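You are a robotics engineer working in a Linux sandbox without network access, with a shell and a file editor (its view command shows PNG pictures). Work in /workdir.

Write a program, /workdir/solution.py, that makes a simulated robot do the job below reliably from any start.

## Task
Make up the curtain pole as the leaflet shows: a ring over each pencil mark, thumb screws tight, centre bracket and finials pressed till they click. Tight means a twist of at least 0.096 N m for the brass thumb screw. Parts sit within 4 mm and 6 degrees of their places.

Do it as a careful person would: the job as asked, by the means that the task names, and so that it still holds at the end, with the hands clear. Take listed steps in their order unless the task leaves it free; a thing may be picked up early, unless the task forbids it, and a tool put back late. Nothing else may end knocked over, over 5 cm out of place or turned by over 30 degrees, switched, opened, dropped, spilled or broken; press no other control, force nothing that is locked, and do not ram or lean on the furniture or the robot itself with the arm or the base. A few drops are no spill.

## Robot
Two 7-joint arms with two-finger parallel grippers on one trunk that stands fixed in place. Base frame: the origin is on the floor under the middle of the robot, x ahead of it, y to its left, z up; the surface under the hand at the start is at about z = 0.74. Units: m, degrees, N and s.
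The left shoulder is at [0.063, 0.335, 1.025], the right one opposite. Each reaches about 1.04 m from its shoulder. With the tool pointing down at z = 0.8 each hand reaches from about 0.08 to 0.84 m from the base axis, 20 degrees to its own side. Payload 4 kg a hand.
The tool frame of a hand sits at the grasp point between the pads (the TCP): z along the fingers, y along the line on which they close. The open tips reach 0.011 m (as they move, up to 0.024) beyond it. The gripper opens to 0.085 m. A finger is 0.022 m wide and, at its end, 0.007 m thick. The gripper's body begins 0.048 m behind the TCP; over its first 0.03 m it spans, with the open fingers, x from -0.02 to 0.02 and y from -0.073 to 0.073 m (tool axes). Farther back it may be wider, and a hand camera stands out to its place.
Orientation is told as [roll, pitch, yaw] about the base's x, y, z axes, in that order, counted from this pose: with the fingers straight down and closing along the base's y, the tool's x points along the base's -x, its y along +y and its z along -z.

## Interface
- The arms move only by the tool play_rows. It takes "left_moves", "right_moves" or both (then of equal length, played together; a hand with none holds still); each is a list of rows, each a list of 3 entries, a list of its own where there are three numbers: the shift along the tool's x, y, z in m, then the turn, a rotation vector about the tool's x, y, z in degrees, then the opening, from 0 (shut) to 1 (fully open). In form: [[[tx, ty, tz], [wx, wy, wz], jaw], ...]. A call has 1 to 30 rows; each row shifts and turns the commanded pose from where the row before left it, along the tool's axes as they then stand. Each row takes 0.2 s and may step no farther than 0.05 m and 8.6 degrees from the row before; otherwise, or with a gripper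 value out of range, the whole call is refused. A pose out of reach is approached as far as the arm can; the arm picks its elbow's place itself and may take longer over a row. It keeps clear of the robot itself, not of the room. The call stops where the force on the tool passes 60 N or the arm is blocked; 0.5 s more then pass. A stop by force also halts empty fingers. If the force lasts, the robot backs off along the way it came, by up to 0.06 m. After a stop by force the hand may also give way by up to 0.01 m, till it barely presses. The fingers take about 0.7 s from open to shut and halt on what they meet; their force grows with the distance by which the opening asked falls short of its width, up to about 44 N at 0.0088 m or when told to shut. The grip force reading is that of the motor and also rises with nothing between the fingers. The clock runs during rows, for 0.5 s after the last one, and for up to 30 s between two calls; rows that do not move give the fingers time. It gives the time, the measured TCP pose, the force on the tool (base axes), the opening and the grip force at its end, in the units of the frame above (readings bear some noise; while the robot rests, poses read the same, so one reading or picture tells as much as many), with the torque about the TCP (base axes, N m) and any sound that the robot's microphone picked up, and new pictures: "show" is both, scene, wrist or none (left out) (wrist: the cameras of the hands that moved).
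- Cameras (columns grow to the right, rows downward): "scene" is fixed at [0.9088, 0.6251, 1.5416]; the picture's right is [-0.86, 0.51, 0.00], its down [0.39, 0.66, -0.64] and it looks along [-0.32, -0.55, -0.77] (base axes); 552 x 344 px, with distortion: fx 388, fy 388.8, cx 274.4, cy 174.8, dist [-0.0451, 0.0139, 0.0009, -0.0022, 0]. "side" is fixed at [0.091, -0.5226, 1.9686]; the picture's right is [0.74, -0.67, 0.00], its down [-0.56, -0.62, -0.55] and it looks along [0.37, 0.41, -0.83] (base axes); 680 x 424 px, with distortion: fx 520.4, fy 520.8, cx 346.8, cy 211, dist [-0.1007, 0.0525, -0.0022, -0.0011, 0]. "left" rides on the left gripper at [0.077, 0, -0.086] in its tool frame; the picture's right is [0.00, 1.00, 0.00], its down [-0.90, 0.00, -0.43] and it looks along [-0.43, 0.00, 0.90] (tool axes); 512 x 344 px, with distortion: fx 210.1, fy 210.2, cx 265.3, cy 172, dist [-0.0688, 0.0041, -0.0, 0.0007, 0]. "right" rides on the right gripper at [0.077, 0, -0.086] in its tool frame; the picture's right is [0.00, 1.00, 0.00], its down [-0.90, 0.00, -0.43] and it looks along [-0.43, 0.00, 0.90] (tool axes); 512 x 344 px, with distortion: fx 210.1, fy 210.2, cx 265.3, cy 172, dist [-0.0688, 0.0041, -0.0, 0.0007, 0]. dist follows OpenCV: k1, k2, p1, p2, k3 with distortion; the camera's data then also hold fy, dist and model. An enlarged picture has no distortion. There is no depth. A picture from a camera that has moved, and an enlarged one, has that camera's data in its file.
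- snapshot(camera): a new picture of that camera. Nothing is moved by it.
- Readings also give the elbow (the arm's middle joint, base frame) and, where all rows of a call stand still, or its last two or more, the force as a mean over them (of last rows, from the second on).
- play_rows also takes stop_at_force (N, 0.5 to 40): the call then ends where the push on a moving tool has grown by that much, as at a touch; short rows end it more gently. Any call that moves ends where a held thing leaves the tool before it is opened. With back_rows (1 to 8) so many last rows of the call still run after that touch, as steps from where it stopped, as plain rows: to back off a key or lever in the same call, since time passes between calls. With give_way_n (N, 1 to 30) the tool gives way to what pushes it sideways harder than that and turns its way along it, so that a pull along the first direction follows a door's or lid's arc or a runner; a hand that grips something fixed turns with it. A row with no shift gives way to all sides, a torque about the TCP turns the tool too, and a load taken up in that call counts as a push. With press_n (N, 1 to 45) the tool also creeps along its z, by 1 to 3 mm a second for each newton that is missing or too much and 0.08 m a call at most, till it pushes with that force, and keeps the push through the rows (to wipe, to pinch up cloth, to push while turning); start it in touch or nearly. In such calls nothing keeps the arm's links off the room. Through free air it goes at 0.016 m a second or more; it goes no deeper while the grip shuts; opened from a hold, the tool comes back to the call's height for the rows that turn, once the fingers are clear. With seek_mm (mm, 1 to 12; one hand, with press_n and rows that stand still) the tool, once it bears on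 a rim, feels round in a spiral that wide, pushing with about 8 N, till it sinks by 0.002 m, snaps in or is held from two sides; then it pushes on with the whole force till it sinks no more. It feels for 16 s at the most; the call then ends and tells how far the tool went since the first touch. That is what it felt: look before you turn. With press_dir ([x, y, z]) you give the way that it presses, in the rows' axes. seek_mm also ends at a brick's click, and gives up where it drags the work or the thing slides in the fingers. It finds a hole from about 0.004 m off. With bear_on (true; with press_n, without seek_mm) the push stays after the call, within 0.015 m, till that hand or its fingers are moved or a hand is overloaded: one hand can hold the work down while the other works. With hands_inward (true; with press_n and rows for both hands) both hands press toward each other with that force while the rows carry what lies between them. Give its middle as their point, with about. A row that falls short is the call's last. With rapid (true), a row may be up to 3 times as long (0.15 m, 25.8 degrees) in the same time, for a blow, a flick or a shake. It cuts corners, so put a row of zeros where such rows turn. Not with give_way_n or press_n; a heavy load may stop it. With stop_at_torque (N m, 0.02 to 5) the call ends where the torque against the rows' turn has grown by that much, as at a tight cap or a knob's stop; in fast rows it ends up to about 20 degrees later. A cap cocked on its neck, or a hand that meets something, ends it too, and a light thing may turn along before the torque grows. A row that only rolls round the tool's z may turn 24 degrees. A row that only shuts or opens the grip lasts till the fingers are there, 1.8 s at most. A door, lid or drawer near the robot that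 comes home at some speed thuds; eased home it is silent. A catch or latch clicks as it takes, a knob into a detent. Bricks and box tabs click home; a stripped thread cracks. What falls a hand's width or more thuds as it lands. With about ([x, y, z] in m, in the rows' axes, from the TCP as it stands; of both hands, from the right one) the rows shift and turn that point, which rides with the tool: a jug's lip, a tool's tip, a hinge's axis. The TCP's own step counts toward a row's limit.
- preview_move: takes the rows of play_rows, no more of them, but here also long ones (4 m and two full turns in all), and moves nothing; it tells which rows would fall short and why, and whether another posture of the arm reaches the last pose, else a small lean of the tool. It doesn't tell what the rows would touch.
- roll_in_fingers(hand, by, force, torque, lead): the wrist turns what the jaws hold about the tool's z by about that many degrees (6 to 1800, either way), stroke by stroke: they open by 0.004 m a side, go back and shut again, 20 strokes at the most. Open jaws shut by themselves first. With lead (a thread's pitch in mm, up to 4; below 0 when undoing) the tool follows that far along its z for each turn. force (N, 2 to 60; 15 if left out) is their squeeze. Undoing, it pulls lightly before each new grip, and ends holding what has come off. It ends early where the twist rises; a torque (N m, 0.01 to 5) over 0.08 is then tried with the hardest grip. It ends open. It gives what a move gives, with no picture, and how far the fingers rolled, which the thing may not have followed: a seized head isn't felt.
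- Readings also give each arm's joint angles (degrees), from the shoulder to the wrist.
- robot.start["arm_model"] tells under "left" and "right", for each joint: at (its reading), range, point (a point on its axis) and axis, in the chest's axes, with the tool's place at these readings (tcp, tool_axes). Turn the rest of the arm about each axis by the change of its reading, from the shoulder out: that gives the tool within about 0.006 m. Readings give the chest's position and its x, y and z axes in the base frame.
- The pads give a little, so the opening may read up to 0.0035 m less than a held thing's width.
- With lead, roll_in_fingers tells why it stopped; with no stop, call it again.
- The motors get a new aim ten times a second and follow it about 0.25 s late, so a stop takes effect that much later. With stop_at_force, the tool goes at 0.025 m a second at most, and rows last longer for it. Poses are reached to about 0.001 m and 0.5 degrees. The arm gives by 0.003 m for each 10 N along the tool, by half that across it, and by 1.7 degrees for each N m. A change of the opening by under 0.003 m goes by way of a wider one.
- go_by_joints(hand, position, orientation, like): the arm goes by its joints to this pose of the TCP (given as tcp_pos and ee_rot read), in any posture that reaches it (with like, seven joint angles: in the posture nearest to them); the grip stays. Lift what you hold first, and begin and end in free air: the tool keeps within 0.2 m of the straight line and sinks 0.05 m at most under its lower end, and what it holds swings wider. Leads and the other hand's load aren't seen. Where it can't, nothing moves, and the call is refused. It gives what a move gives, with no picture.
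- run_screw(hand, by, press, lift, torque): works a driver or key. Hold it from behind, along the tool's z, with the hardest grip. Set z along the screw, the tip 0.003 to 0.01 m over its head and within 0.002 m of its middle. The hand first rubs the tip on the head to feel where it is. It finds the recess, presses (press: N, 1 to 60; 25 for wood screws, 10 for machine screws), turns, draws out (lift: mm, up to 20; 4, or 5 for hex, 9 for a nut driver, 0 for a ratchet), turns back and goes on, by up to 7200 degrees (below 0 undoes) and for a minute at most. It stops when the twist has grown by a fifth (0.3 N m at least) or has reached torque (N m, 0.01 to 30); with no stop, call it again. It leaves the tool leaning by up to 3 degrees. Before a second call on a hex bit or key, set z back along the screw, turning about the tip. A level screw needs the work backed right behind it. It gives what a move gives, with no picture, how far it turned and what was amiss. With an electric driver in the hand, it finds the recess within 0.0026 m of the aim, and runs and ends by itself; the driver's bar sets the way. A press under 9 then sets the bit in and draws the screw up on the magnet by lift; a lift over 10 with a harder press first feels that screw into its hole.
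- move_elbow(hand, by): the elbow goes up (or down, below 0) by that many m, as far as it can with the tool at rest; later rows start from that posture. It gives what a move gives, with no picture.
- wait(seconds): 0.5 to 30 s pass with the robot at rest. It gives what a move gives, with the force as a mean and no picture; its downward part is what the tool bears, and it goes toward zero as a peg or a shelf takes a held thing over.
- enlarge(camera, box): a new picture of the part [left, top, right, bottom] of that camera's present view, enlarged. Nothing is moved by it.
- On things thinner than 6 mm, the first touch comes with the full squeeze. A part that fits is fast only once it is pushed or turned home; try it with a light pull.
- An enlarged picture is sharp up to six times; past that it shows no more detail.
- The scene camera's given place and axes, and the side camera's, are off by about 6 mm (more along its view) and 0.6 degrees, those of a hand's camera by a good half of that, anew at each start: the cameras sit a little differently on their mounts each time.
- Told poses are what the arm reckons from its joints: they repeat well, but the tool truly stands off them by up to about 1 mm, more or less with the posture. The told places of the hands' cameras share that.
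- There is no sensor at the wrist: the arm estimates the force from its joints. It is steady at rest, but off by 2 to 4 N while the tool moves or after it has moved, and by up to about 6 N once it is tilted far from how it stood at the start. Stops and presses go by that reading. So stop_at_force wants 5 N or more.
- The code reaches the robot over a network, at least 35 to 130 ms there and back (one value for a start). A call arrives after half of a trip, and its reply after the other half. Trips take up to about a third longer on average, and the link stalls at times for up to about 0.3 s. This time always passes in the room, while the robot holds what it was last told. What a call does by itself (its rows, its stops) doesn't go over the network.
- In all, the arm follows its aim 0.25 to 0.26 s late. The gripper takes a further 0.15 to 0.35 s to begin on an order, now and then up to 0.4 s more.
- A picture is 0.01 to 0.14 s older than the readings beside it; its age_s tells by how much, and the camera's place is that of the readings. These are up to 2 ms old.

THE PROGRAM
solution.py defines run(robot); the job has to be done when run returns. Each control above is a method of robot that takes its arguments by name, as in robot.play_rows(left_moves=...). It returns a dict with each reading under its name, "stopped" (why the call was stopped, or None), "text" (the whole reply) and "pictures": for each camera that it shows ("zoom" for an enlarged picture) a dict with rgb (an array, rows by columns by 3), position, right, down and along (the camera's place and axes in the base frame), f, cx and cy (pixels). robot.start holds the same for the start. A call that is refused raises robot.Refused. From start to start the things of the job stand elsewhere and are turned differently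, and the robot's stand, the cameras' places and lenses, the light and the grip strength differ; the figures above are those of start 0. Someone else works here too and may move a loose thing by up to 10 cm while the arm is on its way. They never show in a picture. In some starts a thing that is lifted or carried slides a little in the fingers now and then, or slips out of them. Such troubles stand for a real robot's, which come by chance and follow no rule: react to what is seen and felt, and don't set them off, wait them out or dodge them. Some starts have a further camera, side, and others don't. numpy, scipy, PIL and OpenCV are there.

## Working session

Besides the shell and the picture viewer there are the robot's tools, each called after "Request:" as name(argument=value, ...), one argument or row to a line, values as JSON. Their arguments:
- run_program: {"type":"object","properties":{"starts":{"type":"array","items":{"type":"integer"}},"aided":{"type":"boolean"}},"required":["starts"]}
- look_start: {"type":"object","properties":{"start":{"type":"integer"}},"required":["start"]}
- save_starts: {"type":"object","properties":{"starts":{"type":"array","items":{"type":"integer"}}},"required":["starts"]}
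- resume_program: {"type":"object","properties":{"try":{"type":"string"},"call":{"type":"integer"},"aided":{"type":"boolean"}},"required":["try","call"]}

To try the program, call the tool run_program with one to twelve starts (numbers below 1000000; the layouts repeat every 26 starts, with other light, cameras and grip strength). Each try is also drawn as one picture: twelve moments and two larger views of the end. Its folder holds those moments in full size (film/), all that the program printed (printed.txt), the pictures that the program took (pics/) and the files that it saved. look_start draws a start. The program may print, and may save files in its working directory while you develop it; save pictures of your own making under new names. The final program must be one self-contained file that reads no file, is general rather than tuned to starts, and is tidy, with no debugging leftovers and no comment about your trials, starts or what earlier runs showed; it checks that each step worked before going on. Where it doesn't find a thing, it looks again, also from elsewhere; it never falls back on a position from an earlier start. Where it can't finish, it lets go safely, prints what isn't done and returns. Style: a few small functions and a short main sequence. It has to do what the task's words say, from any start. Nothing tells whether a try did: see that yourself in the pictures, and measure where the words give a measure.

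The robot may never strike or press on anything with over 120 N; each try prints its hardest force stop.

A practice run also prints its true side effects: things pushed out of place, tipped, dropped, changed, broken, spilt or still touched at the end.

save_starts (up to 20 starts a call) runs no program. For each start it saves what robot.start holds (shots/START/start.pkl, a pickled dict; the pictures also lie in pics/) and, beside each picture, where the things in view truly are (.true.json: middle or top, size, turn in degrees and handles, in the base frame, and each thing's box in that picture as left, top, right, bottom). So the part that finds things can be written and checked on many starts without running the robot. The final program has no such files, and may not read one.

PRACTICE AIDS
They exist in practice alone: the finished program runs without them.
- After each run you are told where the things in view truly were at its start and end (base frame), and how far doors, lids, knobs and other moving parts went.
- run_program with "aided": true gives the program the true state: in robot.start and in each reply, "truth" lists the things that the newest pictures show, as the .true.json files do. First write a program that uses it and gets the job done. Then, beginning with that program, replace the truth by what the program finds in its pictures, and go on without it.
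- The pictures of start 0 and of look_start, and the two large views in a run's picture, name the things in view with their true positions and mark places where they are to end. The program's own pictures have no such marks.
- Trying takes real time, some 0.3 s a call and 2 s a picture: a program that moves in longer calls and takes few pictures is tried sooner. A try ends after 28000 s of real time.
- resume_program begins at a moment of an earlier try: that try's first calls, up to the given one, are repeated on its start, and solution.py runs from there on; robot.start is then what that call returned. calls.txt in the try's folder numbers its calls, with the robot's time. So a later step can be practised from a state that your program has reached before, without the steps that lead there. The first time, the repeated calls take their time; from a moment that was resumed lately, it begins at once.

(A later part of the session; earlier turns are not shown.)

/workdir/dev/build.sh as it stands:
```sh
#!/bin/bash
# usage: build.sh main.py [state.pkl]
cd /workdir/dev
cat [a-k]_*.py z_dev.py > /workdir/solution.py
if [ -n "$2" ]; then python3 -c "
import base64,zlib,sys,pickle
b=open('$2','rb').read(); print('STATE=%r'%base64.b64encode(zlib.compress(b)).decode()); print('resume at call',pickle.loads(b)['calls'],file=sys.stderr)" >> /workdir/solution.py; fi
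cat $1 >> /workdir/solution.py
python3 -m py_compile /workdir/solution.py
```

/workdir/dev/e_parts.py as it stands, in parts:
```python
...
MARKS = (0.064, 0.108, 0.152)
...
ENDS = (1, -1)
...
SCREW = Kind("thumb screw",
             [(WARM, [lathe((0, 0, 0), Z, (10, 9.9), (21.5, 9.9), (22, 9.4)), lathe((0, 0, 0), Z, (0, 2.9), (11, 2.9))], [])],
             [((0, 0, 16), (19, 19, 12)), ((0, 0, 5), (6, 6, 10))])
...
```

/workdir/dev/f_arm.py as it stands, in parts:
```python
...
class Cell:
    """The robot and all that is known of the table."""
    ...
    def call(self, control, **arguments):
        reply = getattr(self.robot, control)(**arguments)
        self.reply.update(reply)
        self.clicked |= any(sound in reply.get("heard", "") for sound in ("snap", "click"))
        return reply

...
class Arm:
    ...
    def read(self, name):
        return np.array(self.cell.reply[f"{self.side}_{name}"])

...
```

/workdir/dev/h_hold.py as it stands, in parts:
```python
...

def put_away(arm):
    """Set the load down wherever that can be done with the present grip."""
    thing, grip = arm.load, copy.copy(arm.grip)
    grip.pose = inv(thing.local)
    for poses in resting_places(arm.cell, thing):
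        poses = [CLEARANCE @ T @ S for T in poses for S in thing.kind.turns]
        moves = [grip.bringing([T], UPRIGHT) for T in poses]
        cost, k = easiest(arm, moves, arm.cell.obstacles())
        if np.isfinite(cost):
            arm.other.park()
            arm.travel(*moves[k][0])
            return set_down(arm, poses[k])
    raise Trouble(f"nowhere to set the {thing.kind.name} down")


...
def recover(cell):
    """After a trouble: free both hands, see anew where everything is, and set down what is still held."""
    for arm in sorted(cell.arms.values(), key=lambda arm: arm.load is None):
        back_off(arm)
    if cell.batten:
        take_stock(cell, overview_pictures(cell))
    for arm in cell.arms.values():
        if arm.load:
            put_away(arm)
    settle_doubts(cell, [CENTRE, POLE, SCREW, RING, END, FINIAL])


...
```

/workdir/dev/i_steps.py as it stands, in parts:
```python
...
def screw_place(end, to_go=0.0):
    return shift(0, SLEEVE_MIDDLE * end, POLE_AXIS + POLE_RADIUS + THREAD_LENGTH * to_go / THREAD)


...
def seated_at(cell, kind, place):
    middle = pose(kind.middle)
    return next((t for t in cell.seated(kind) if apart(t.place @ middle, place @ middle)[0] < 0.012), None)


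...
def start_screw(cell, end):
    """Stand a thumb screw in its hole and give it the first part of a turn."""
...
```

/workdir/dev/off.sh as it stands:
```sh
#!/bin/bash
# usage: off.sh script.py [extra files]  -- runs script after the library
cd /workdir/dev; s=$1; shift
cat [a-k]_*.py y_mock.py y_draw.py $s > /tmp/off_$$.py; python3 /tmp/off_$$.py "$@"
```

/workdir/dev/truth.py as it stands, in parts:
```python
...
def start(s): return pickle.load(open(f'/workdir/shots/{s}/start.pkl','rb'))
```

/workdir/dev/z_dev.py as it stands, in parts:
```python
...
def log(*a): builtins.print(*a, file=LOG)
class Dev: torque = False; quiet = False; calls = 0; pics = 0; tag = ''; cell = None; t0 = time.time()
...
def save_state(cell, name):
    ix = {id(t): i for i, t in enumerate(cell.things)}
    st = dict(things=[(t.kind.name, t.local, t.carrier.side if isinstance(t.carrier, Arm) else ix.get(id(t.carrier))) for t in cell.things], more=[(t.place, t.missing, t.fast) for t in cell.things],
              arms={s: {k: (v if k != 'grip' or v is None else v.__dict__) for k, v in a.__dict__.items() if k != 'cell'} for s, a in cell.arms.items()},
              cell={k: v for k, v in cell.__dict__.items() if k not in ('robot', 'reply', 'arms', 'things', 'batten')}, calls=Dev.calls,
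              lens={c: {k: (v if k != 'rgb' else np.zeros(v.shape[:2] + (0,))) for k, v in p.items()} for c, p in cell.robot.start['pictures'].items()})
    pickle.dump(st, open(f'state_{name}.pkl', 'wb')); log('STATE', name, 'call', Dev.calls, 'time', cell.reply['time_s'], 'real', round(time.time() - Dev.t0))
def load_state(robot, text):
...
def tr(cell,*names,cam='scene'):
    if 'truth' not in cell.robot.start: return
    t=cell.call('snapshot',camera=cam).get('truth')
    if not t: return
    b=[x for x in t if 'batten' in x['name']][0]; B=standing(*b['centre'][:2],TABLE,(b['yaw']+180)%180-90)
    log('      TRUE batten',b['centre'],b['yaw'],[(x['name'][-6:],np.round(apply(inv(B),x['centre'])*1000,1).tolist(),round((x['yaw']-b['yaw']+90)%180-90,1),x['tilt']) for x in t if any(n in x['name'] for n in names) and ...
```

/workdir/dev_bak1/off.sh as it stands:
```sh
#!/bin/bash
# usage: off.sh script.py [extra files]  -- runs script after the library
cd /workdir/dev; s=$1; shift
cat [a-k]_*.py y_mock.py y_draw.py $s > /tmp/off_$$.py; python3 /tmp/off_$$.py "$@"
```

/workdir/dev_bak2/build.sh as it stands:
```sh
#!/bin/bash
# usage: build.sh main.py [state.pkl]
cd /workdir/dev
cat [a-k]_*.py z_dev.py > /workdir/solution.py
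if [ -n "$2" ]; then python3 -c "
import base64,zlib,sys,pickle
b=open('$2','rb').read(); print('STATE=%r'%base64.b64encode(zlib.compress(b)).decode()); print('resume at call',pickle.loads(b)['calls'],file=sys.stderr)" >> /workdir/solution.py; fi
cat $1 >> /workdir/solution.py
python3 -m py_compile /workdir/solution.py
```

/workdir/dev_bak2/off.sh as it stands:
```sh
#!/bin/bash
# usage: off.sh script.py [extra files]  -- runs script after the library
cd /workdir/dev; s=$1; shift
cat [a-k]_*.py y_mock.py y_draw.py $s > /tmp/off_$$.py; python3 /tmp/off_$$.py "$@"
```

```bash
cd /workdir/dev; cat z_dev.py y_seq.txt y_mock.py y_draw.py sec.sh
```

```text
# ---- development aids
import pickle, sys, time, traceback, base64, zlib, builtins
np.set_printoptions(precision=4, suppress=True, linewidth=190)
LOG = open('log.txt', 'w', buffering=1)
def log(*a): builtins.print(*a, file=LOG)
class Dev: torque = False; quiet = False; calls = 0; pics = 0; tag = ''; cell = None; t0 = time.time()
_call = Cell.call
def _logged(self, control, **k):
    Dev.cell = self
    try: r = _call(self, control, **k); Dev.calls += 1
    except self.robot.Refused as e:
        log('  REFUSED', control, k.get('hand'), np.round(k.get('position', 0), 3), np.round(k.get('orientation', 0)), np.round(k.get('like', 0)), 'from', self.reply.get(str(k.get('hand')) + '_joint angles'), e); raise
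    if control not in ('enlarge', 'snapshot'):
        h = k.get('hand') or ('left' if 'left_moves' in k else 'right')
        extra = {a: b for a, b in r.items() if a not in KNOWN and 'allow' not in a and 'mean' not in a and 'still' not in a}
        opts = {a: np.round(b, 2).tolist() if not isinstance(b, (bool, str)) else b for a, b in k.items() if 'moves' not in a and a not in ('hand', 'position', 'orientation', 'like')}
        c = lambda v: str(v).replace(',', '')
        opts.pop('press_dir', 0)
        log(f"  #{Dev.calls} {r.get('time_s')} {control[:2]} {h[0]}{len(k.get(h + '_moves', []))} {opts or ''}", c(r.get(h + '_tcp_pos')), c(r.get(h + '_ee_rot')), 'F', c(r.get(h + '_mean force', r.get(h + '_wrist_force'))), 'M' + c(r.get(h + '_ft_torque')) if Dev.torque else '', 'g', r.get(h + '_finger_gap'), r.get(h + '_grip_force'),
            np.round(r.get(h + '_joint angles')).astype(int).tolist() if control[:2] == 'go' else '', r['stopped'] or '', extra or '')
    return r
Cell.call = _logged
KNOWN = {'stopped', 'text', 'time_s', 'pictures', 'truth', 'chest position', 'chest axes'} | {f'{h}_{n}' for h in ('left', 'right') for n in ('tcp_pos', 'ee_rot', 'wrist_force', 'ft_torque', 'finger_gap', 'grip_force', 'joint angles', 'elbow')}
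_pinit = Picture.__init__
def _pic(self, data, arm):
    _pinit(self, data, arm); Dev.pics += 1
    self.name = f'p{Dev.calls + 0:04d}'
    things = [(t.kind.name, t.pose, 'hand' if isinstance(t.carrier, Arm) else 'batten' if t.carrier else None) for t in arm.cell.things]
    d = dict(data, side=arm.side, gap=arm.gap, camera=arm.camera, things=things, T=arm.pose, q=arm.read('joint angles'), other_q=arm.other.read('joint angles'), other_T=arm.other.pose, bounds=dict(table=arm.cell.table, front=arm.cell.front, left=arm.cell.left, right=arm.cell.right), truth=arm.cell.reply.get('truth'))
    d['rgb'] = cv2.imencode('.png', data['rgb'])[1]
    pickle.dump(d, open(self.name + '.pkl', 'wb'))
Picture.__init__ = _pic
_fit = fit
FITS = []
def fit(pictures, thing, spread, reach, frame=None):
    r = _fit(pictures, thing, spread, reach, frame)
    F = thing.pose if frame is None else frame
    D = inv(F) @ r[0] @ inv(thing.pose) @ F
    if not Dev.quiet:
        log(f"    fit {thing.kind.name} {[p.name for p in pictures][:2]} d={np.round(D[:3, 3] * 1000, 2)} r={np.round(rotvec(D), 2)} q={r[1]:.2f} n={r[2]} at {r[0][:3, 3]}")
        FITS.append(([p.name for p in pictures], thing.kind.name, thing.pose, r[0]))
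    return r
def scene(cell, name, P=None, size=0.15, cam='scene'):
    lens = cell.robot.start['pictures'].get(cam) or START_LENS[cam]
    c = np.array([lens['right'], lens['down'], lens['along']]) @ (np.array(P) - lens['position']); u = np.array([lens['cx'], lens['cy']]) + lens['f'] * c[:2] / c[2]; w = size / c[2] * lens['f'] / 2
    H, W = lens['rgb'].shape[:2]
    r = cell.call('enlarge', camera=cam, box=[int(max(0, u[0] - 1.6 * w)), int(max(0, u[1] - w)), int(min(W, u[0] + 1.6 * w)), int(min(H, u[1] + w))])
    cv2.imwrite(name + '.png', r['pictures']['zoom']['rgb'][..., ::-1])
def truth(cell, *names):
    r = cell.call('snapshot', camera='side'); t = r.get('truth') or []
    log('TRUTH', [(x['name'], x['centre'], x['yaw'], x['tilt']) for x in t if any(n in x['name'] for n in names)])
def save_state(cell, name):
    ix = {id(t): i for i, t in enumerate(cell.things)}
    st = dict(things=[(t.kind.name, t.local, t.carrier.side if isinstance(t.carrier, Arm) else ix.get(id(t.carrier))) for t in cell.things], more=[(t.place, t.missing, t.fast) for t in cell.things],
              arms={s: {k: (v if k != 'grip' or v is None else v.__dict__) for k, v in a.__dict__.items() if k != 'cell'} for s, a in cell.arms.items()},
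              cell={k: v for k, v in cell.__dict__.items() if k not in ('robot', 'reply', 'arms', 'things', 'batten')}, calls=Dev.calls,
              lens={c: {k: (v if k != 'rgb' else np.zeros(v.shape[:2] + (0,))) for k, v in p.items()} for c, p in cell.robot.start['pictures'].items()})
    pickle.dump(st, open(f'state_{name}.pkl', 'wb')); log('STATE', name, 'call', Dev.calls, 'time', cell.reply['time_s'], 'real', round(time.time() - Dev.t0))
def load_state(robot, text):
    st = pickle.loads(zlib.decompress(base64.b64decode(text)))
    robot.start['pictures'] = st['lens']
    cell = Cell(robot); K = {v.name: v for v in globals().values() if isinstance(v, Kind)}
    cell.things = [Thing(K[n], T) for n, T, c in st['things']]
    for t, (n, T, c) in zip(cell.things, st['things']): t.carrier = cell.arms[c] if isinstance(c, str) else None if c is None else cell.things[c]
    for t, m in zip(cell.things, st['more']): t.place, t.missing, t.fast = m
    cell.batten = next((t for t in cell.things if t.kind is BATTEN), None)
    for s, a in st['arms'].items(): cell.arms[s].__dict__.update(a)
    for a in cell.arms.values():
        if a.grip: d = a.grip; a.grip = Grip((0, 0, 0), 0, 0, 0, 0); a.grip.__dict__.update(d)
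    cell.__dict__.update(st['cell']); Dev.calls = st['calls']
    return cell
def guarded(body):
    def run(robot):
        try: body(robot)
        except Exception: log(traceback.format_exc()); builtins.print(traceback.format_exc()[-200:])
        pickle.dump(FITS, open('fits.pkl', 'wb')); log('END real', round(time.time() - Dev.t0), 'calls', Dev.calls, 'pics', Dev.pics)
    return run
KINDS={'oak batten':BATTEN,'centre bracket':CENTRE,'end bracket':END,'half pole':POLE,'brass thumb screw':SCREW,'brass ball finial':FINIAL,'brass curtain ring':RING}
def from_truth(tt):
    things=[]
    for t in tt:
        k=KINDS.get(t['name']); x,y,z=t['centre']
        if k is None: continue
        if k is BATTEN: T=standing(x,y,TABLE,(t['yaw']+180)%180-90)
        elif k is POLE: T=standing(x,y,TABLE+IN_CRADLE,(t['yaw']+90)%180-90)
        elif k is RING: T=standing(x,y,TABLE+IN_RACK,(t['yaw']+180)%180-90)
        elif k is SCREW and t['tilt']>150: T=standing(x,y,TABLE+0.022)@turn(X,180)
        else: T=standing(x,y,TABLE,t['yaw']+90)
        things.append(Thing(k,T))
    poles=sorted([t for t in things if t.kind is POLE],key=lambda t:t.pose[0,3]); rings=[t for t in things if t.kind is RING]
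    if len(poles)==2:
        T=poles[0].pose.copy(); T[:3,3]=(poles[0].pose[:3,3]+poles[1].pose[:3,3])/2; T[2,3]=TABLE; things.append(Thing(CRADLE,T))
        poles[0].pose=poles[0].pose@shift(y=-0.108); poles[1].pose=poles[1].pose@turn(Z,180)@shift(y=-0.108)
    if len(rings)==6:
        T=rings[0].pose.copy(); T[:3,3]=np.mean([r.pose[:3,3] for r in rings],0); T[2,3]=TABLE; things.append(Thing(RACK,T))
    return things
def aided_things(cell):
    tt=[]
    for cam in ('scene','side','left','right'):
        if cam in cell.robot.start['pictures']:
            for t in cell.call('snapshot',camera=cam).get('truth') or []:
                if not any(o['name']==t['name'] and o['centre']==t['centre'] for o in tt): tt.append(t)
    cell.things=from_truth(tt); cell.batten=next(t for t in cell.things if t.kind is BATTEN)
    ys=[t.pose[1,3] for t in cell.things]; cell.left=max(0.42,max(ys)+0.04); cell.right=min(-0.54,min(ys)-0.04)
    log([t.kind.name for t in cell.things])
def where(cell,thing):
    T=inv(cell.batten.pose)@thing.pose; log('    AT',thing.kind.name,np.round(T[:3,3]*1000,1),'y',np.round(T[:3,1],3),'z',np.round(T[:3,2],3))
def tr(cell,*names,cam='scene'):
    if 'truth' not in cell.robot.start: return
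    t=cell.call('snapshot',camera=cam).get('truth')
    if not t: return
    b=[x for x in t if 'batten' in x['name']][0]; B=standing(*b['centre'][:2],TABLE,(b['yaw']+180)%180-90)
    log('      TRUE batten',b['centre'],b['yaw'],[(x['name'][-6:],np.round(apply(inv(B),x['centre'])*1000,1).tolist(),round((x['yaw']-b['yaw']+90)%180-90,1),x['tilt']) for x in t if any(n in x['name'] for n in names) and x['centre'][2]>0.79],cell.clicked)
# offline run of the whole sequence with perfect perception
log=lambda *a:None; tr=where=scene=save_state=lambda *a,**k:None
def refit(*a,**k): return True
Arm.look=lambda *a,**k:None
def check_grip(arm): pass
def see_load(arm): return True
def check_batten(*a,**k): return True
def check_pole(*a,**k): return True
def sits(arm,part): return True
def stroke(arm,tools): pass
_bt=bring_tips
def bring_tips(arm,points,d,b):
    r=_bt(arm,points,d,b); L=inv(arm.cell.batten.pose)@r[0]; OUT.append(f'<{L[1,3]*100:.0f} {angle(L[:3,2],-Z):.0f}>'); return r
_ph=[0]
def see_knob(arm,screw): return 0
def _press(self,*a,**k): self.cell.clicked=True
Arm.press=_press
_open=Arm.open_to
def _o(self,o):
    _open(self,o)
    if o==0 and self.grip: self.cell.robot.r[self.side+'_finger_gap']=self.grip.width; self.cell.reply.update(self.cell.robot.r)
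Arm.open_to=_o
_gap=Arm.gap
Arm.gap=property(lambda s: s.grip.width if s.load else float(s.read('finger_gap')))
OUT=[]
_plan=plan
def plan(cell,kind,path,arms):
    t0=time.time(); w=_plan(cell,kind,path,arms); OUT.append(f"{kind.name.split()[0][:2]}{w.arm.side[0].upper()}{(kind.grips+kind.spare).index(w.grip)}:{w.cost:.0f}"+('' if w.path is path else f'>{np.round(w.path[0][:2,3],2)}')+(f'({time.time()-t0:.0f}s)' if time.time()-t0>4 else '')); return w
_sd=set_down
def set_down(arm,T): OUT.append(f'[down {arm.load.kind.name[:3]} {arm.side[0]}{(arm.load.kind.grips+arm.load.kind.spare).index(arm.grip)}]'); _sd(arm,T)
_route=Arm.route
def _r(self,p):
    l=_route(self,p)
    if l is None: OUT.append('noroute:'+'/'.join(f.name for f in __import__('traceback').extract_stack()[-5:-2]))
    return l
Arm.route=_r
def one(n):
    del OUT[:]; t0=time.time(); c=mock_cell(n); c.table=cv2.convexHull(np.vstack([apply(t.pose,t.kind.corners)[:,:2] for t in c.things]).astype(np.float32))
    steps=[(make_room,),(fit_centre_bracket,)]+[(f,e) for f in (fit_pole,fit_screw) for e in (1,-1)]+[(hang_ring,e,m) for e in (1,-1) for m in MARKS]+[(f,e) for f in (fit_end_bracket,fit_finial) for e in (1,-1)]
    try:
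        for a in c.arms.values(): a.park()
        for f,*a in steps: f(c,*a)
    except Trouble as e: OUT.append(f'FAIL {f.__name__}{a} {e}')
    return f"{n} {time.time()-t0:.0f}s "+' '.join(OUT)
if __name__=='__main__':
    import multiprocessing as mp
    with mp.Pool() as p:
        for r in p.imap(one,[int(a) for a in sys.argv[1:]] or range(26)): print(r,flush=True)
import sys,pickle,types,time
sys.path.insert(0,'/workdir/dev')
from truth import truth as true_things, start as start_of
np.set_printoptions(precision=4,suppress=True,linewidth=170)
class Mock:
    class Refused(Exception): pass
    def __init__(s,n):
        s.start=start_of(n); s.r={k:v for k,v in s.start.items() if k!='pictures'}; s.T={}; s.trace=[]
    def _set(s,h,T,q):
        s.r[h+'_tcp_pos']=T[:3,3].tolist(); s.r[h+'_ee_rot']=Rotation.from_matrix(T[:3,:3]@TOOL_DOWN).as_euler('xyz',degrees=True).tolist(); s.r[h+'_joint angles']=list(q)
    def _get(s,h): return pose(s.r[h+'_tcp_pos'],Rotation.from_euler('xyz',s.r[h+'_ee_rot'],degrees=True).as_matrix()@TOOL_DOWN)
    def go_by_joints(s,hand,position,orientation,like):
        T=pose(position,Rotation.from_euler('xyz',orientation,degrees=True).as_matrix()@TOOL_DOWN); s._set(hand,T,like); s.trace.append((hand,np.round(position,2).tolist(),np.round(like).astype(int).tolist()))
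        return dict(s.r,stopped=None,text='')
    def play_rows(s,left_moves=None,right_moves=None,**k):
        for h,rows in (('left',left_moves),('right',right_moves)):
            if not rows: continue
            T=s._get(h); q=np.array(s.r[h+'_joint angles'])
            for t,w,j in rows:
                T=T@twist(np.r_[t,np.radians(w)]); J,st=postures(h,T); c=np.abs(J-q).max(1)+np.where(np.isinf(st),30,st); q=J[c.argmin()]
            s._set(h,T,q); s.r[h+'_finger_gap']=rows[-1][2]*0.085
        return dict(s.r,stopped=None,text='')
KINDS={'oak batten':BATTEN,'centre bracket':CENTRE,'end bracket':END,'half pole':POLE,'brass thumb screw':SCREW,'brass ball finial':FINIAL,'brass curtain ring':RING}
def from_truth(tt):
    things=[]
    for t in tt:
        k=KINDS.get(t['name']); x,y,z=t['centre']
        if k is None: continue
        if k is BATTEN: T=standing(x,y,TABLE,(t['yaw']+180)%180-90)
        elif k is POLE: T=standing(x,y,TABLE+IN_CRADLE,(t['yaw']+90)%180-90)
        elif k is RING: T=standing(x,y,TABLE+IN_RACK,(t['yaw']+180)%180-90)
        elif k is SCREW and t['tilt']>150: T=standing(x,y,TABLE+0.022)@turn(X,180)
        else: T=standing(x,y,TABLE,t['yaw']+90)
        things.append(Thing(k,T))
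    poles=sorted([t for t in things if t.kind is POLE],key=lambda t:t.pose[0,3]); rings=[t for t in things if t.kind is RING]
    if len(poles)==2:
        T=poles[0].pose.copy(); T[:3,3]=(poles[0].pose[:3,3]+poles[1].pose[:3,3])/2; T[2,3]=TABLE; things.append(Thing(CRADLE,T))
        poles[0].pose=poles[0].pose@shift(y=-0.108); poles[1].pose=poles[1].pose@turn(Z,180)@shift(y=-0.108)
    if len(rings)==6:
        T=rings[0].pose.copy(); T[:3,3]=np.mean([r.pose[:3,3] for r in rings],0); T[2,3]=TABLE; things.append(Thing(RACK,T))
    return things
def mock_cell(n):
    cell=Cell(Mock(n)); cell.things=from_truth(true_things(n)); cell.batten=next(t for t in cell.things if t.kind is BATTEN)
    cell.front=0.5; ys=[t.pose[1,3] for t in cell.things]; cell.left=max(0.42,max(ys)+0.04); cell.right=min(-0.54,min(ys)-0.04)
    return cell
def why(cell,thing,tools,opening):
    ts=[t for t in cell.things if t is not thing]; ob=cell.obstacles([thing])
    names=[t.kind.name for t in ts for _ in t.kind.room]+['table','left','right','rear','rear']
    g=gaps_to(ob,moved_balls(along_path(tools),hand_balls(opening))); o=np.argsort(g)[:3]
    return [(names[k],round(g[k]*1000,1)) for k in o]
def fake(): return types.SimpleNamespace(camera=CAMERA_AS_TOLD.copy(),gap=0.085,other=types.SimpleNamespace(gap=0.085,pose=shift(0,0,5)))
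def load(f,arm=None):
    d=pickle.load(open(f,'rb'))
    if d['rgb'].ndim<3: d['rgb']=cv2.imdecode(d['rgb'],1)
    if arm is None:
        arm=fake(); arm.camera=d.get('camera',arm.camera)
    arm.gap=d.get('gap',0.085); p=Picture(d,arm); p.murk=0*p.blind; p.name=f.split('/')[-1]; p.d=d; return p
def draw(p,items=(),scale=1,blind=False,gamma=0.7,dot=8):
    im=cv2.resize((255*(p.rgb/255)**gamma).astype('u1'),None,fx=scale,fy=scale,interpolation=cv2.INTER_CUBIC)
    if blind:
        cs,_=cv2.findContours(p.blind,cv2.RETR_LIST,cv2.CHAIN_APPROX_NONE); cv2.drawContours(im,[(c*scale).astype(int) for c in cs],-1,(0,128,255),1)
    for layers,T in items:
        pts,n,c=outline(p,layers,T,6.0)
        for u in p.pixels(apply(p.view@T,pts)): cv2.circle(im,tuple(np.round(((u+0.5)*scale-0.5)*16).astype(int)),dot,(0,255,0),-1,cv2.LINE_AA,4)
    cv2.putText(im,getattr(p,'name',''),(4,14),0,0.5,(255,0,255),1)
    return im
def sheet(ims,cols=2,out='/workdir/pics/m.png'):
    h=max(i.shape[0] for i in ims);w=max(i.shape[1] for i in ims)
    M=np.zeros((h*((len(ims)+cols-1)//cols),w*cols,3),'u1')
    for k,i in enumerate(ims): M[k//cols*h:k//cols*h+i.shape[0],k%cols*w:k%cols*w+i.shape[1]]=i
    cv2.imwrite(out,M[...,::-1])
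K={v.name:v for v in list(globals().values()) if isinstance(v,Kind)}
def cell_at(run,n):
    """mock cell in the state of a saved picture"""
    import re
    p=load(f'/workdir/runs/{run}/p{int(n):04d}.pkl'); d=p.d; c=mock_cell(int(re.findall(r'start(\d+)',run)[0])%26)
    c.things=[Thing(K[k],T) for k,T,_ in d['things']]; c.batten=next((t for t in c.things if t.kind is BATTEN),None)
    a=c.arms[d['side']]; c.robot._set(a.side,d['T'],d['q']); c.robot._set(a.other.side,d['other_T'],d['other_q']); c.robot.r[a.side+'_finger_gap']=d['gap']; c.reply.update(c.robot.r)
    for x in c.arms.values(): x.aim=x.pose
    a.camera=d['camera']; a.opening=d['gap']; p.arm=a; c.__dict__.update(d.get('bounds',{}))
    for t,(k,T,cc) in zip(c.things,d['things']):
        if cc=='batten': t.ride(c.batten)
        elif cc=='hand': t.ride(min(c.arms.values(),key=lambda x:apart(x.pose,T)[0]))
    return c,a,p
#!/bin/bash
# usage: sec.sh run step  -- the log of one step, condensed
awk -v s="$2" '/^STEP/{on=($2==s)} on' /workdir/runs/$1/log.txt | grep -v "^STATE" | sed -E "s/np.float64//g; s/ +at \[.*//; s/  +/ /g; s/\[ /[/g; s/'p0*([0-9]+)'/\1/g; s/thumb screw/screw/; s/stopped \((left|right) hand\)://"
```

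```bash
cd /workdir/dev; time OMP_NUM_THREADS=1 ./off.sh y_seq.txt 2>&1 | cut -c1-420
```

```text
0 18s [down end l9] ceR0:0 haL1:1 <-24 20> haR2:1 <24 20> thR0:0 thR0:0 riL4:3 riL4:3 riL4:3 riL3:5 riL3:5 riL3:5 enL1:9 enR7:7 fiL2:1 <-24 20> fiR0:0 <23 50>
1 12s ceR0:0 haL1:1 <-24 20> haR1:1 <24 20> thR0:0 thR0:0 riR3:3 riL4:3 riL4:3 riR4:2 riR4:3 riR4:2 enL7:7 enR2:10 fiL0:0 <-24 20> fiR1:1 <23 50>
2 11s ceR0:0 haL1:1 <-24 20> haR1:1 <24 20> thR0:0 thR0:0 riL4:3 riL4:3 riL4:3 riR3:3 riR3:3 riR2:5 enL1:3 enR0:6 fiL1:0 <-24 20> fiR2:1 <23 50>
3 10s ceR0:0 haL1:1 <-24 20> haR1:1 <24 35> thR0:0 thR0:0 riR3:4 riR3:4 riL3:3 riR4:2 riR4:2 riR4:3 enL0:5 enR0:5 fiL1:1 <-24 20> fiR1:1 <23 50>
4 13s ceL0:0 haL1:1 <-24 20> haR1:1 <24 20> thL0:0 thL2:1 riL4:3 riL4:2 riL4:3 riR0:6 riL4:25>[0.6  0.25] [down rin l4] riR3:3 riL4:25>[0.6  0.25] [down rin l4] riR3:3 enL0:5 enR2:10 fiL0:0 <-24 20> fiR1:0 <23 50>
5 37s ceR0:0 haL1:1 <-24 20> haR1:1 <24 20> thL0:0 thL3:21>[0.62 0.08](18s) [down thu l3] thR0:0 riL4:3 riL4:2 riL4:3 riR4:3 riR3:3 riR0:6 noroute:hang_ring/fetch/carry enL1:3 enR2:10 fiL0:0 <-24 20> fiR2:1 <23 50>
6 19s ceR0:0 haL1:1 <-24 0> haR1:1 <24 20> thR0:0 thL0:0 riL4:2 riL4:2 riL4:2 riR4:2 riR4:2 riR4:2 enR3:25>[ 0.6  -0.34] [down end r3] enL1:3 enR2:9 fiL2:1 noroute:fetch/carry/grasp noroute:fit_finial/fetch/carry <-24 20> fiR0:1 <23 50>
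7 12s ceR0:0 haL1:1 <-24 20> haR1:1 <24 20> thL0:0 thR0:0 riL4:3 riL4:3 riL4:3 riR3:3 riR3:3 riR2:5 enL0:5 enL3:26>[0.66 0.1 ] [down end l3] enR0:4 fiL1:0 <-24 20> fiR0:0 <23 50>
8 33s ceL0:0 haL1:1 <-24 20> haR1:1 <24 20> thL0:1 thR5:32>[ 0.69 -0.15](18s) [down thu r5] thR4:6 riL4:2 riL4:3 riL4:3 riR4:3 riR3:3 riR3:3 enL0:5 enR0:6 fiL2:1 <-24 20> fiR1:0 <23 50>
9 14s noroute:worker/one/park ceR0:0 haL1:1 <-24 20> haR1:1 <24 20> thR0:0 thL0:0 riL3:3 riL4:3 riL4:3 riR3:3 riR3:4 riR2:5 enL0:5 enR1:5 fiL1:1 <-24 20> fiR0:0 <23 50>
10 11s ceR0:0 haL1:1 <-24 20> haR1:1 <24 20> thR0:0 thR0:1 riL3:4 riL3:3 riL3:3 riR3:3 riR3:3 riR3:3 enR8:25>[0.72 0.06] [down end r8] enL1:2 enR1:6 fiL1:0 <-24 35> fiR2:1 <23 50>
11 12s ceR0:1 haL1:1 <-24 20> haR1:1 <24 20> thR0:0 thR0:0 riL4:2 riL4:3 riL4:2 riR4:3 riR3:3 riR3:3 enL0:6 enR0:6 fiL0:0 <-24 20> fiR2:1 <23 50>
12 13s ceR0:0 haL1:1 <-24 20> haR1:1 <24 20> thR0:0 thR0:0 riR4:2 riR4:2 riR4:2 riR4:3 riR3:3 riR2:6 enR3:24>[ 0.64 -0.32] [down end r3] enL1:3 enR3:25>[ 0.64 -0.32] [down end r3] enR1:4 fiL0:0 <-24 20> fiR2:1 <23 50>
13 11s ceR0:1 haL0:1 <-24 20> haR2:1 <24 35> thR0:0 thR1:2 riR1:5 riL3:3 riL3:3 riR3:3 riR2:5 riL4:24>[0.66 0.15] [down rin l4] riR4:3 enR4:25>[ 0.78 -0.02] [down end r4] enL0:3 enR0:5 fiL1:1 <-24 35> fiR2:1 <23 50>
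14 10s ceR0:0 haL1:1 <-24 20> haR1:1 <24 20> thR0:0 thR0:0 riL3:3 riL4:2 riL4:2 riR4:2 riR4:3 riR4:2 enL0:6 enR2:11 fiL1:0 <-24 20> fiR0:1 <23 50>
15 12s ceR0:0 haL1:1 <-24 0> haR1:1 <24 20> thL0:0 thL0:1 riL3:3 riL4:3 riL4:3 riR3:3 riR3:3 riR2:5 enR5:27>[0.74 0.1 ] [down end r5] enL0:4 enR0:7 fiL2:1 <-24 20> fiR0:0 <23 50>
16 8s ceR0:0 haL1:1 <-24 20> haR1:1 <24 20> thR0:0 thR0:0 riL3:3 riL4:3 riL4:3 riR4:2 riR4:2 riR3:3 enL0:5 enR0:5 fiL0:0 <-24 20> fiR1:1 <23 50>
17 13s ceR0:0 haL1:1 <-24 20> haR1:1 <24 20> thL0:0 thL2:1 riL4:2 riL4:3 riL4:3 riR3:3 riR2:5 riR0:6 enL1:4 enR0:5 fiL1:0 <-24 20> fiR2:1 <23 50>
18 12s ceR0:1 haL1:1 <-24 0> haR1:1 <24 35> thR0:0 thR0:0 riL3:3 riL3:3 riL3:3 riR3:3 riR3:3 riR2:5 enL0:7 enL0:24>[0.72 0.1 ] [down end l0] enR1:4 fiL2:1 <-24 20> fiR0:0 <23 50>
19 10s ceR0:0 haL1:1 <-24 20> haR1:1 <24 20> thR0:0 thR0:0 riL4:3 riL4:3 riL4:3 riR2:5 riR0:6 riL4:24>[0.6 0.2] [down rin l4] riR4:2 enL1:4 enR6:10 fiL1:0 <-24 20> fiR1:0 <23 50>
20 14s ceR4:3 haL1:1 <-24 0> haR1:1 <24 20> thL0:0 thR0:0 riL4:3 riL4:2 riL4:3 riR4:2 riR4:3 riR4:2 enR3:27>[ 0.68 -0.1 ] [down end r3] enL0:6 enR1:4 fiL2:1 <-24 20> fiR0:0 <24 50>
21 12s ceR0:0 haL1:1 <-24 20> haR1:1 <24 20> thR0:0 thL0:0 riL4:2 riL4:2 riL4:3 riR3:3 riR2:5 riR0:6 noroute:hang_ring/fetch/carry enL1:4 enR0:8 fiL2:1 <-24 20> fiR0:1 <23 50>
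22 11s ceR0:0 haL1:1 <-24 20> haR3:1 <24 20> thR0:0 thR0:1 riL3:3 riL3:4 riL4:3 riR3:3 riR3:3 riR0:6 enL2:8 enR3:26>[ 0.72 -0.08] [down end r3] enR0:5 fiL0:0 <-24 20> fiR3:1 <23 50>
23 9s ceR0:0 haL1:1 <-24 20> haR1:1 <24 20> thR0:0 thL0:0 riL3:3 riL4:3 riL4:2 riR2:6 riL4:24>[0.61 0.19] [down rin l4] riR4:2 riL4:24>[0.61 0.19] [down rin l4] riR4:2 enL2:9 enR0:7 fiL2:1 <-24 20> fiR1:1 <23 50>
24 9s ceR1:1 haL1:1 <-24 35> haR1:1 <24 20> thR0:0 thL0:0 riL3:3 riL4:3 riL4:3 riR3:3 riR3:3 riR2:5 enL0:5 enR0:5 fiL2:1 <-24 35> fiR2:1 <23 50>
25 13s ceL0:0 haL1:1 <-24 20> haR2:1 <24 20> thR0:0 thL0:0 riL4:3 riL4:3 riL4:3 riR3:3 riR2:5 riR0:6 noroute:hang_ring/fetch/carry enL1:5 enR0:7 fiL2:1 <-24 20> fiR0:1 <23 50>
real	3m2.065s
user	5m51.001s
sys	0m2.021s
```

```bash
cd /workdir/dev; cat > k_main.py <<'EOF'


# ---------------------------------------------------------------- the job

TRIES = 6


def leaflet():
    """The steps of the job in their order: what each is called, and how it is done."""
    sides = list(zip(("left", "right"), ENDS))
    return ([("centre bracket", fit_centre_bracket)]
            + [(f"{side} half pole", fit_pole, end) for side, end in sides]
            + [(f"{side} thumb screw", fit_screw, end) for side, end in sides]
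            + [(f"{side} ring {k + 1}", hang_ring, end, mark) for side, end in sides for k, mark in enumerate(MARKS)]
            + [(f"{side} end bracket", fit_end_bracket, end) for side, end in sides]
            + [(f"{side} finial", fit_finial, end) for side, end in sides])


def done(cell, name, action, *arguments):
    """Carry out an action; gives whether it worked, and says why if it did not."""
    try:
        action(*arguments)
    except (Trouble, cell.robot.Refused, np.linalg.LinAlgError) as trouble:
        print(f"{name}: {trouble}")
        return False
    return True


def attempt(cell, name, step, *arguments):
    """Do a step; after a trouble, take stock anew and try again."""
    for tries in range(TRIES):
        if (not tries or done(cell, name, recover, cell)) and done(cell, name, step, cell, *arguments):
            return True
    return False


def withdraw(cell):
    """Leave the hands empty and clear of the work."""
    for action in (back_off, put_away, Arm.park):
        for arm in cell.arms.values():
            done(cell, f"{arm.side} hand", action, arm)


def run(robot):
    cell = Cell(robot)
    checks = [(f"last check of the {name}", *step) for name, *step in leaflet()]
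    steps = [("finding the parts", get_ready), ("making room", make_room)] + leaflet() + checks
    while steps and attempt(cell, *steps[0]):
        steps.pop(0)
    withdraw(cell)
    print("Not done: " + ", ".join(step[0] for step in steps[:len(leaflet())]) if steps else "The curtain pole is made up.")
EOF
python3 - <<'EOF'
import re
s=open('h_hold.py').read()
s=s.replace('''    """Set the load down wherever that can be done with the present grip."""
    thing, grip = arm.load, copy.copy(arm.grip)
''','''    """Set the load, if there is one, down wherever that can be done with the present grip."""
    thing, grip = arm.load, copy.copy(arm.grip)
    if thing is None:
        return None
''')
s=s.replace('''        if arm.load:
            put_away(arm)
''','''        put_away(arm)
''')
open('h_hold.py','w').write(s)
EOF
cat > m_full.py <<'EOF'
def done(cell, name, action, *arguments):
    try:
        action(*arguments)
    except (Trouble, cell.robot.Refused, np.linalg.LinAlgError) as trouble:
        log('TROUBLE', name, trouble, [f'{f.name}:{f.lineno}' for f in traceback.extract_tb(trouble.__traceback__)[1:-1]]); builtins.print('TROUBLE', name, str(trouble)[:50])
        save_state(cell, f'trouble{Dev.calls}')
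        if 'truth' in cell.robot.start: alltruth(cell)
        return False
    return True
def alltruth(cell):
    tt=[]
    for cam in ('scene','side'):
        if cam in cell.robot.start['pictures']:
            for t in cell.call('snapshot',camera=cam).get('truth') or []:
                if not any(o['name']==t['name'] and o['centre']==t['centre'] for o in tt): tt.append(t)
    log('ALLTRUE',[(t['name'].split()[-1],t['centre'],t['yaw'],t['tilt']) for t in tt])
_plan=plan
def plan(cell,kind,path,arms):
    w=_plan(cell,kind,path,arms); log('  PLAN',kind.name,w.arm.side,'grip',(kind.grips+kind.spare).index(w.grip),round(w.cost,1),'direct' if w.path is path else 'RELAY'); return w
if globals().get('QUICK'):
    def fit_screw(cell,end):
        if not seated_at(cell, SCREW, screw_place(end)): start_screw(cell,end)
        s=seated_at(cell, SCREW, screw_place(end)); s.missing=False
@guarded
def run(robot):
    cell=load_state(robot,STATE) if 'STATE' in globals() else Cell(robot)
    if getattr(cell,'troubled',0): done(cell,'resume',recover,cell)
    steps=[("finding the parts", get_ready), ("making room", make_room)]+leaflet()+leaflet()*(not globals().get('QUICK'))
    for k,(name,*step) in enumerate(steps):
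        if k<getattr(cell,'step',0): continue
        log('STEP',k,name); cell.step=k; cell.troubled=0; save_state(cell,f'{k}'); cell.troubled=1
        if not attempt(cell,name,*step): builtins.print('NOT DONE',name); break
        if k<17: tr(cell,'')
        if k>=globals().get('LAST',99): return
    log('STEP',99,'withdraw'); withdraw(cell); tr(cell,'')
EOF
(echo "QUICK=1"; cat m_full.py) > m_quick.py; ./build.sh m_full.py; grep -n "def put_away" -A8 h_hold.py
```

```text
228:def put_away(arm):
229-    """Set the load, if there is one, down wherever that can be done with the present grip."""
230-    thing, grip = arm.load, copy.copy(arm.grip)
231-    if thing is None:
232-        return None
233-    grip.pose = inv(thing.local)
234-    for poses in resting_places(arm.cell, thing):
235-        poses = [CLEARANCE @ T @ S for T in poses for S in thing.kind.turns]
236-        moves = [grip.bringing([T], UPRIGHT) for T in poses]
```

Request:
run_program(
  starts=[212,221,227,231],
  aided=true,
)

```text
start 212: the program ran to its end; ended at 1381 s after 750 calls; force stops 0; side effects: none; picture: runs/033_start212/film.png
truly, at the start (base frame, m): oak batten middle [0.794, 0.05, 0.758], turned 92.0 degrees; half pole middle [0.619, 0.083, 0.764], turned 153.0 degrees; end bracket middle [0.657, -0.099, 0.779], turned -36.0 degrees; half pole middle [0.663, 0.054, 0.764], turned 153.0 degrees; end bracket middle [0.545, -0.233, 0.779], turned 175.0 degrees; brass curtain ring middle [0.6, 0.416, 0.778], turned -90.0 degrees; brass curtain ring middle [0.6, 0.382, 0.778], turned -90.0 degrees; brass curtain ring middle [0.6, 0.348, 0.778], turned -90.0 degrees; brass curtain ring middle [0.6, 0.314, 0.778], turned -90.0 degrees; brass curtain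 ring middle [0.599, 0.28, 0.778], turned -90.0 degrees; brass curtain ring middle [0.599, 0.246, 0.778], turned -90.0 degrees; centre bracket middle [0.569, -0.152, 0.781], turned 131.0 degrees; brass thumb screw middle [0.618, 0.484, 0.751], turned 143.0 degrees; brass ball finial middle [0.605, -0.321, 0.765], turned 77.0 degrees; brass thumb screw middle [0.71, 0.531, 0.751], turned -88.0 degrees; brass ball finial middle [0.649, -0.188, 0.765], turned -143.0 degrees
truly, at the end (base frame, m): oak batten middle [0.797, 0.046, 0.758], turned 92.0 degrees; half pole middle [0.791, 0.156, 0.827], turned -180.0 degrees; end bracket middle [0.657, -0.099, 0.779], turned -36.0 degrees; half pole middle [0.792, 0.203, 0.779], turned 6.0 degrees; end bracket middle [0.545, -0.233, 0.779], turned 175.0 degrees; brass curtain ring middle [0.6, 0.416, 0.778], turned -90.0 degrees; brass curtain ring middle [0.6, 0.382, 0.778], turned -90.0 degrees; brass curtain ring middle [0.6, 0.348, 0.778], turned -90.0 degrees; brass curtain ring middle [0.6, 0.314, 0.778], turned -90.0 degrees; brass curtain ring middle [0.599, 0.28, 0.778], turned -90.0 degrees; brass curtain ring middle [0.599, 0.246, 0.778], turned -90.0 degrees; centre bracket middle [0.797, 0.046, 0.805], turned 92.0 degrees; brass thumb screw middle [0.618, 0.484, 0.751], turned 143.0 degrees; brass ball finial middle [0.605, -0.321, 0.765], turned 77.0 degrees; brass thumb screw middle [0.71, 0.531, 0.751], turned -88.0 degrees; brass ball finial middle [0.649, -0.188, 0.765], turned -143.0 degrees
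TROUBLE left half pole the half pole is not between the fingers
TROUBLE left half pole the left hand does not hold the part
TROUBLE right half pole no half pole that can be brought to its place
TROUBLE right half pole no half pole that can be brought to its place
TROUBLE right half pole no half pole that can be brought to its place
TROUBLE right half pole no half pole that can be brought to its place
TROUBLE right half pole no half pole that can be brought to its place
TROUBLE right half pole no half pole that can be brought to its place
NOT DONE right half pole

start 221: the program ran to its end; ended at 1649 s after 984 calls; force stops 0; side effects: none; picture: runs/033_start221/film.png
truly, at the start (base frame, m): oak batten middle [0.888, -0.1, 0.758], turned 89.0 degrees; half pole middle [0.7, -0.145, 0.764], turned -146.0 degrees; end bracket middle [0.654, -0.282, 0.779], turned -74.0 degrees; half pole middle [0.747, -0.121, 0.764], turned -146.0 degrees; end bracket middle [0.747, -0.381, 0.779], turned -126.0 degrees; brass curtain ring middle [0.673, 0.316, 0.778], turned -94.0 degrees; brass curtain ring middle [0.67, 0.282, 0.778], turned -94.0 degrees; brass curtain ring middle [0.668, 0.248, 0.778], turned -94.0 degrees; brass curtain ring middle [0.666, 0.214, 0.778], turned -94.0 degrees; brass curtain ring middle [0.663, 0.18, 0.778], turned -94.0 degrees; brass curtain ring middle [0.661, 0.146, 0.778], turned -94.0 degrees; centre bracket middle [0.727, -0.515, 0.781], turned -16.0 degrees; brass thumb screw middle [0.653, 0.374, 0.751], turned -74.0 degrees; brass ball finial middle [0.75, 0.055, 0.765], turned 148.0 degrees; brass thumb screw middle [0.627, 0.098, 0.751], turned 173.0 degrees; brass ball finial middle [0.664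, -0.451, 0.765], turned 41.0 degrees
truly, at the end (base frame, m): oak batten middle [0.879, -0.103, 0.758], turned 89.0 degrees; half pole middle [0.881, 0.007, 0.829], turned 179.0 degrees; end bracket middle [0.882, 0.094, 0.803], turned -91.0 degrees; half pole middle [0.878, -0.214, 0.829], turned 0.0 degrees; end bracket middle [0.877, -0.298, 0.803], turned -91.0 degrees; brass curtain ring middle [0.882, 0.004, 0.818], turned -91.0 degrees; brass curtain ring middle [0.882, -0.039, 0.819], turned -90.0 degrees; brass curtain ring middle [0.877, -0.255, 0.818], turned -91.0 degrees; brass curtain ring middle [0.877, -0.211, 0.818], turned -91.0 degrees; brass curtain ring middle [0.878, -0.167, 0.819], turned -89.0 degrees; brass curtain ring middle [0.881, 0.049, 0.818], turned -92.0 degrees; centre bracket middle [0.879, -0.103, 0.805], turned -91.0 degrees; brass thumb screw middle [0.879, -0.123, 0.849], turned -75.0 degrees; brass ball finial middle [0.883, 0.126, 0.829], turned 0.0 degrees; brass thumb screw middle [0.88, -0.083, 0.849], turned 96.0 degrees; brass ball finial middle [0.876, -0.333, 0.829], turned 175.0 degrees

start 227: the program ran to its end; ended at 2618 s after 1559 calls; force stops 0; side effects: none; picture: runs/033_start227/film.png
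truly, at the start (base frame, m): oak batten middle [0.791, -0.086, 0.758], turned -92.0 degrees; half pole middle [0.564, -0.11, 0.764], turned -165.0 degrees; end bracket middle [0.69, -0.225, 0.779], turned -164.0 degrees; half pole middle [0.616, -0.102, 0.764], turned -165.0 degrees; end bracket middle [0.542, -0.458, 0.779], turned -162.0 degrees; brass curtain ring middle [0.604, 0.365, 0.778], turned -92.0 degrees; brass curtain ring middle [0.603, 0.331, 0.778], turned -92.0 degrees; brass curtain ring middle [0.602, 0.297, 0.778], turned -92.0 degrees; brass curtain ring middle [0.601, 0.263, 0.778], turned -92.0 degrees; brass curtain ring middle [0.6, 0.229, 0.778], turned -92.0 degrees; brass curtain ring middle [0.598, 0.195, 0.778], turned -92.0 degrees; centre bracket middle [0.654, -0.328, 0.781], turned 24.0 degrees; brass thumb screw middle [0.749, 0.313, 0.751], turned -47.0 degrees; brass ball finial middle [0.561, -0.355, 0.765], turned -82.0 degrees; brass thumb screw middle [0.754, 0.264, 0.751], turned -113.0 degrees; brass ball finial middle [0.667, -0.427, 0.765], turned 41.0 degrees
truly, at the end (base frame, m): oak batten middle [0.793, -0.08, 0.758], turned -91.0 degrees; half pole middle [0.796, 0.03, 0.829], turned 177.0 degrees; end bracket middle [0.798, 0.114, 0.803], turned -91.0 degrees; half pole middle [0.791, -0.19, 0.829], turned 0.0 degrees; end bracket middle [0.788, -0.275, 0.803], turned -92.0 degrees; brass curtain ring middle [0.797, 0.072, 0.818], turned -91.0 degrees; brass curtain ring middle [0.788, -0.232, 0.818], turned -92.0 degrees; brass curtain ring middle [0.79, -0.187, 0.818], turned -91.0 degrees; brass curtain ring middle [0.792, -0.143, 0.819], turned -93.0 degrees; brass curtain ring middle [0.796, 0.028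, 0.818], turned -90.0 degrees; brass curtain ring middle [0.794, -0.017, 0.819], turned -90.0 degrees; centre bracket middle [0.793, -0.08, 0.805], turned 88.0 degrees; brass thumb screw middle [0.793, -0.1, 0.849], turned -94.0 degrees; brass ball finial middle [0.799, 0.15, 0.829], turned -1.0 degrees; brass thumb screw middle [0.794, -0.06, 0.849], turned -27.0 degrees; brass ball finial middle [0.787, -0.31, 0.829], turned 178.0 degrees
TROUBLE right half pole the half pole does not go in
TROUBLE left thumb screw the thumb screw has shifted in the fingers
TROUBLE left thumb screw the thumb screw has shifted in the fingers
TROUBLE right ring 1 the ring is not in its place

start 231: the program ran to its end; ended at 2105 s after 1271 calls; force stops 0; side effects: none; picture: runs/033_start231/film.png
truly, at the start (base frame, m): oak batten middle [0.847, -0.044, 0.758], turned -89.0 degrees; half pole middle [0.645, 0.041, 0.764], turned 173.0 degrees; end bracket middle [0.647, -0.362, 0.779], turned 5.0 degrees; half pole middle [0.696, 0.029, 0.764], turned 173.0 degrees; end bracket middle [0.728, -0.333, 0.779], turned 108.0 degrees; brass curtain ring middle [0.639, 0.357, 0.778], turned -101.0 degrees; brass curtain ring middle [0.633, 0.323, 0.778], turned -101.0 degrees; brass curtain ring middle [0.626, 0.29, 0.778], turned -101.0 degrees; brass curtain ring middle [0.62, 0.257, 0.778], turned -101.0 degrees; brass curtain ring middle [0.613, 0.223, 0.778], turned -101.0 degrees; brass curtain ring middle [0.607, 0.19, 0.778], turned -101.0 degrees; centre bracket middle [0.7, -0.591, 0.781], turned -79.0 degrees; brass thumb screw middle [0.72, 0.165, 0.751], turned 178.0 degrees; brass ball finial middle [0.63, -0.274, 0.765], turned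 -60.0 degrees; brass thumb screw middle [0.822, 0.307, 0.751], turned 13.0 degrees; brass ball finial middle [0.694, -0.161, 0.765], turned -7.0 degrees
truly, at the end (base frame, m): oak batten middle [0.862, -0.093, 0.758], turned -87.0 degrees; half pole middle [0.869, -0.204, 0.829], turned -175.0 degrees; end bracket middle [0.851, 0.102, 0.803], turned 93.0 degrees; half pole middle [0.855, 0.017, 0.829], turned 3.0 degrees; end bracket middle [0.874, -0.288, 0.803], turned 94.0 degrees; brass curtain ring middle [0.858, -0.029, 0.819], turned -85.0 degrees; brass curtain ring middle [0.854, 0.059, 0.818], turned -85.0 degrees; brass curtain ring middle [0.872, -0.244, 0.818], turned -89.0 degrees; brass curtain ring middle [0.868, -0.201, 0.818], turned -87.0 degrees; brass curtain ring middle [0.865, -0.157, 0.819], turned -88.0 degrees; brass curtain ring middle [0.855, 0.014, 0.818], turned -85.0 degrees; centre bracket middle [0.862, -0.093, 0.805], turned -87.0 degrees; brass thumb screw middle [0.861, -0.073, 0.849], turned 121.0 degrees; brass ball finial middle [0.63, -0.274, 0.765], turned -60.0 degrees; brass thumb screw middle [0.863, -0.113, 0.849], turned 78.0 degrees; brass ball finial middle [0.848, 0.136, 0.829], turned 3.0 degrees
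TROUBLE left half pole the half pole does not go in
TROUBLE left finial the finial has not clicked
TROUBLE left finial the finial has not clicked
TROUBLE left finial the finial has not clicked
TROUBLE left finial the finial has not clicked
TROUBLE left finial the finial has not clicked
TROUBLE left finial the finial has not clicked
NOT DONE left finial
```

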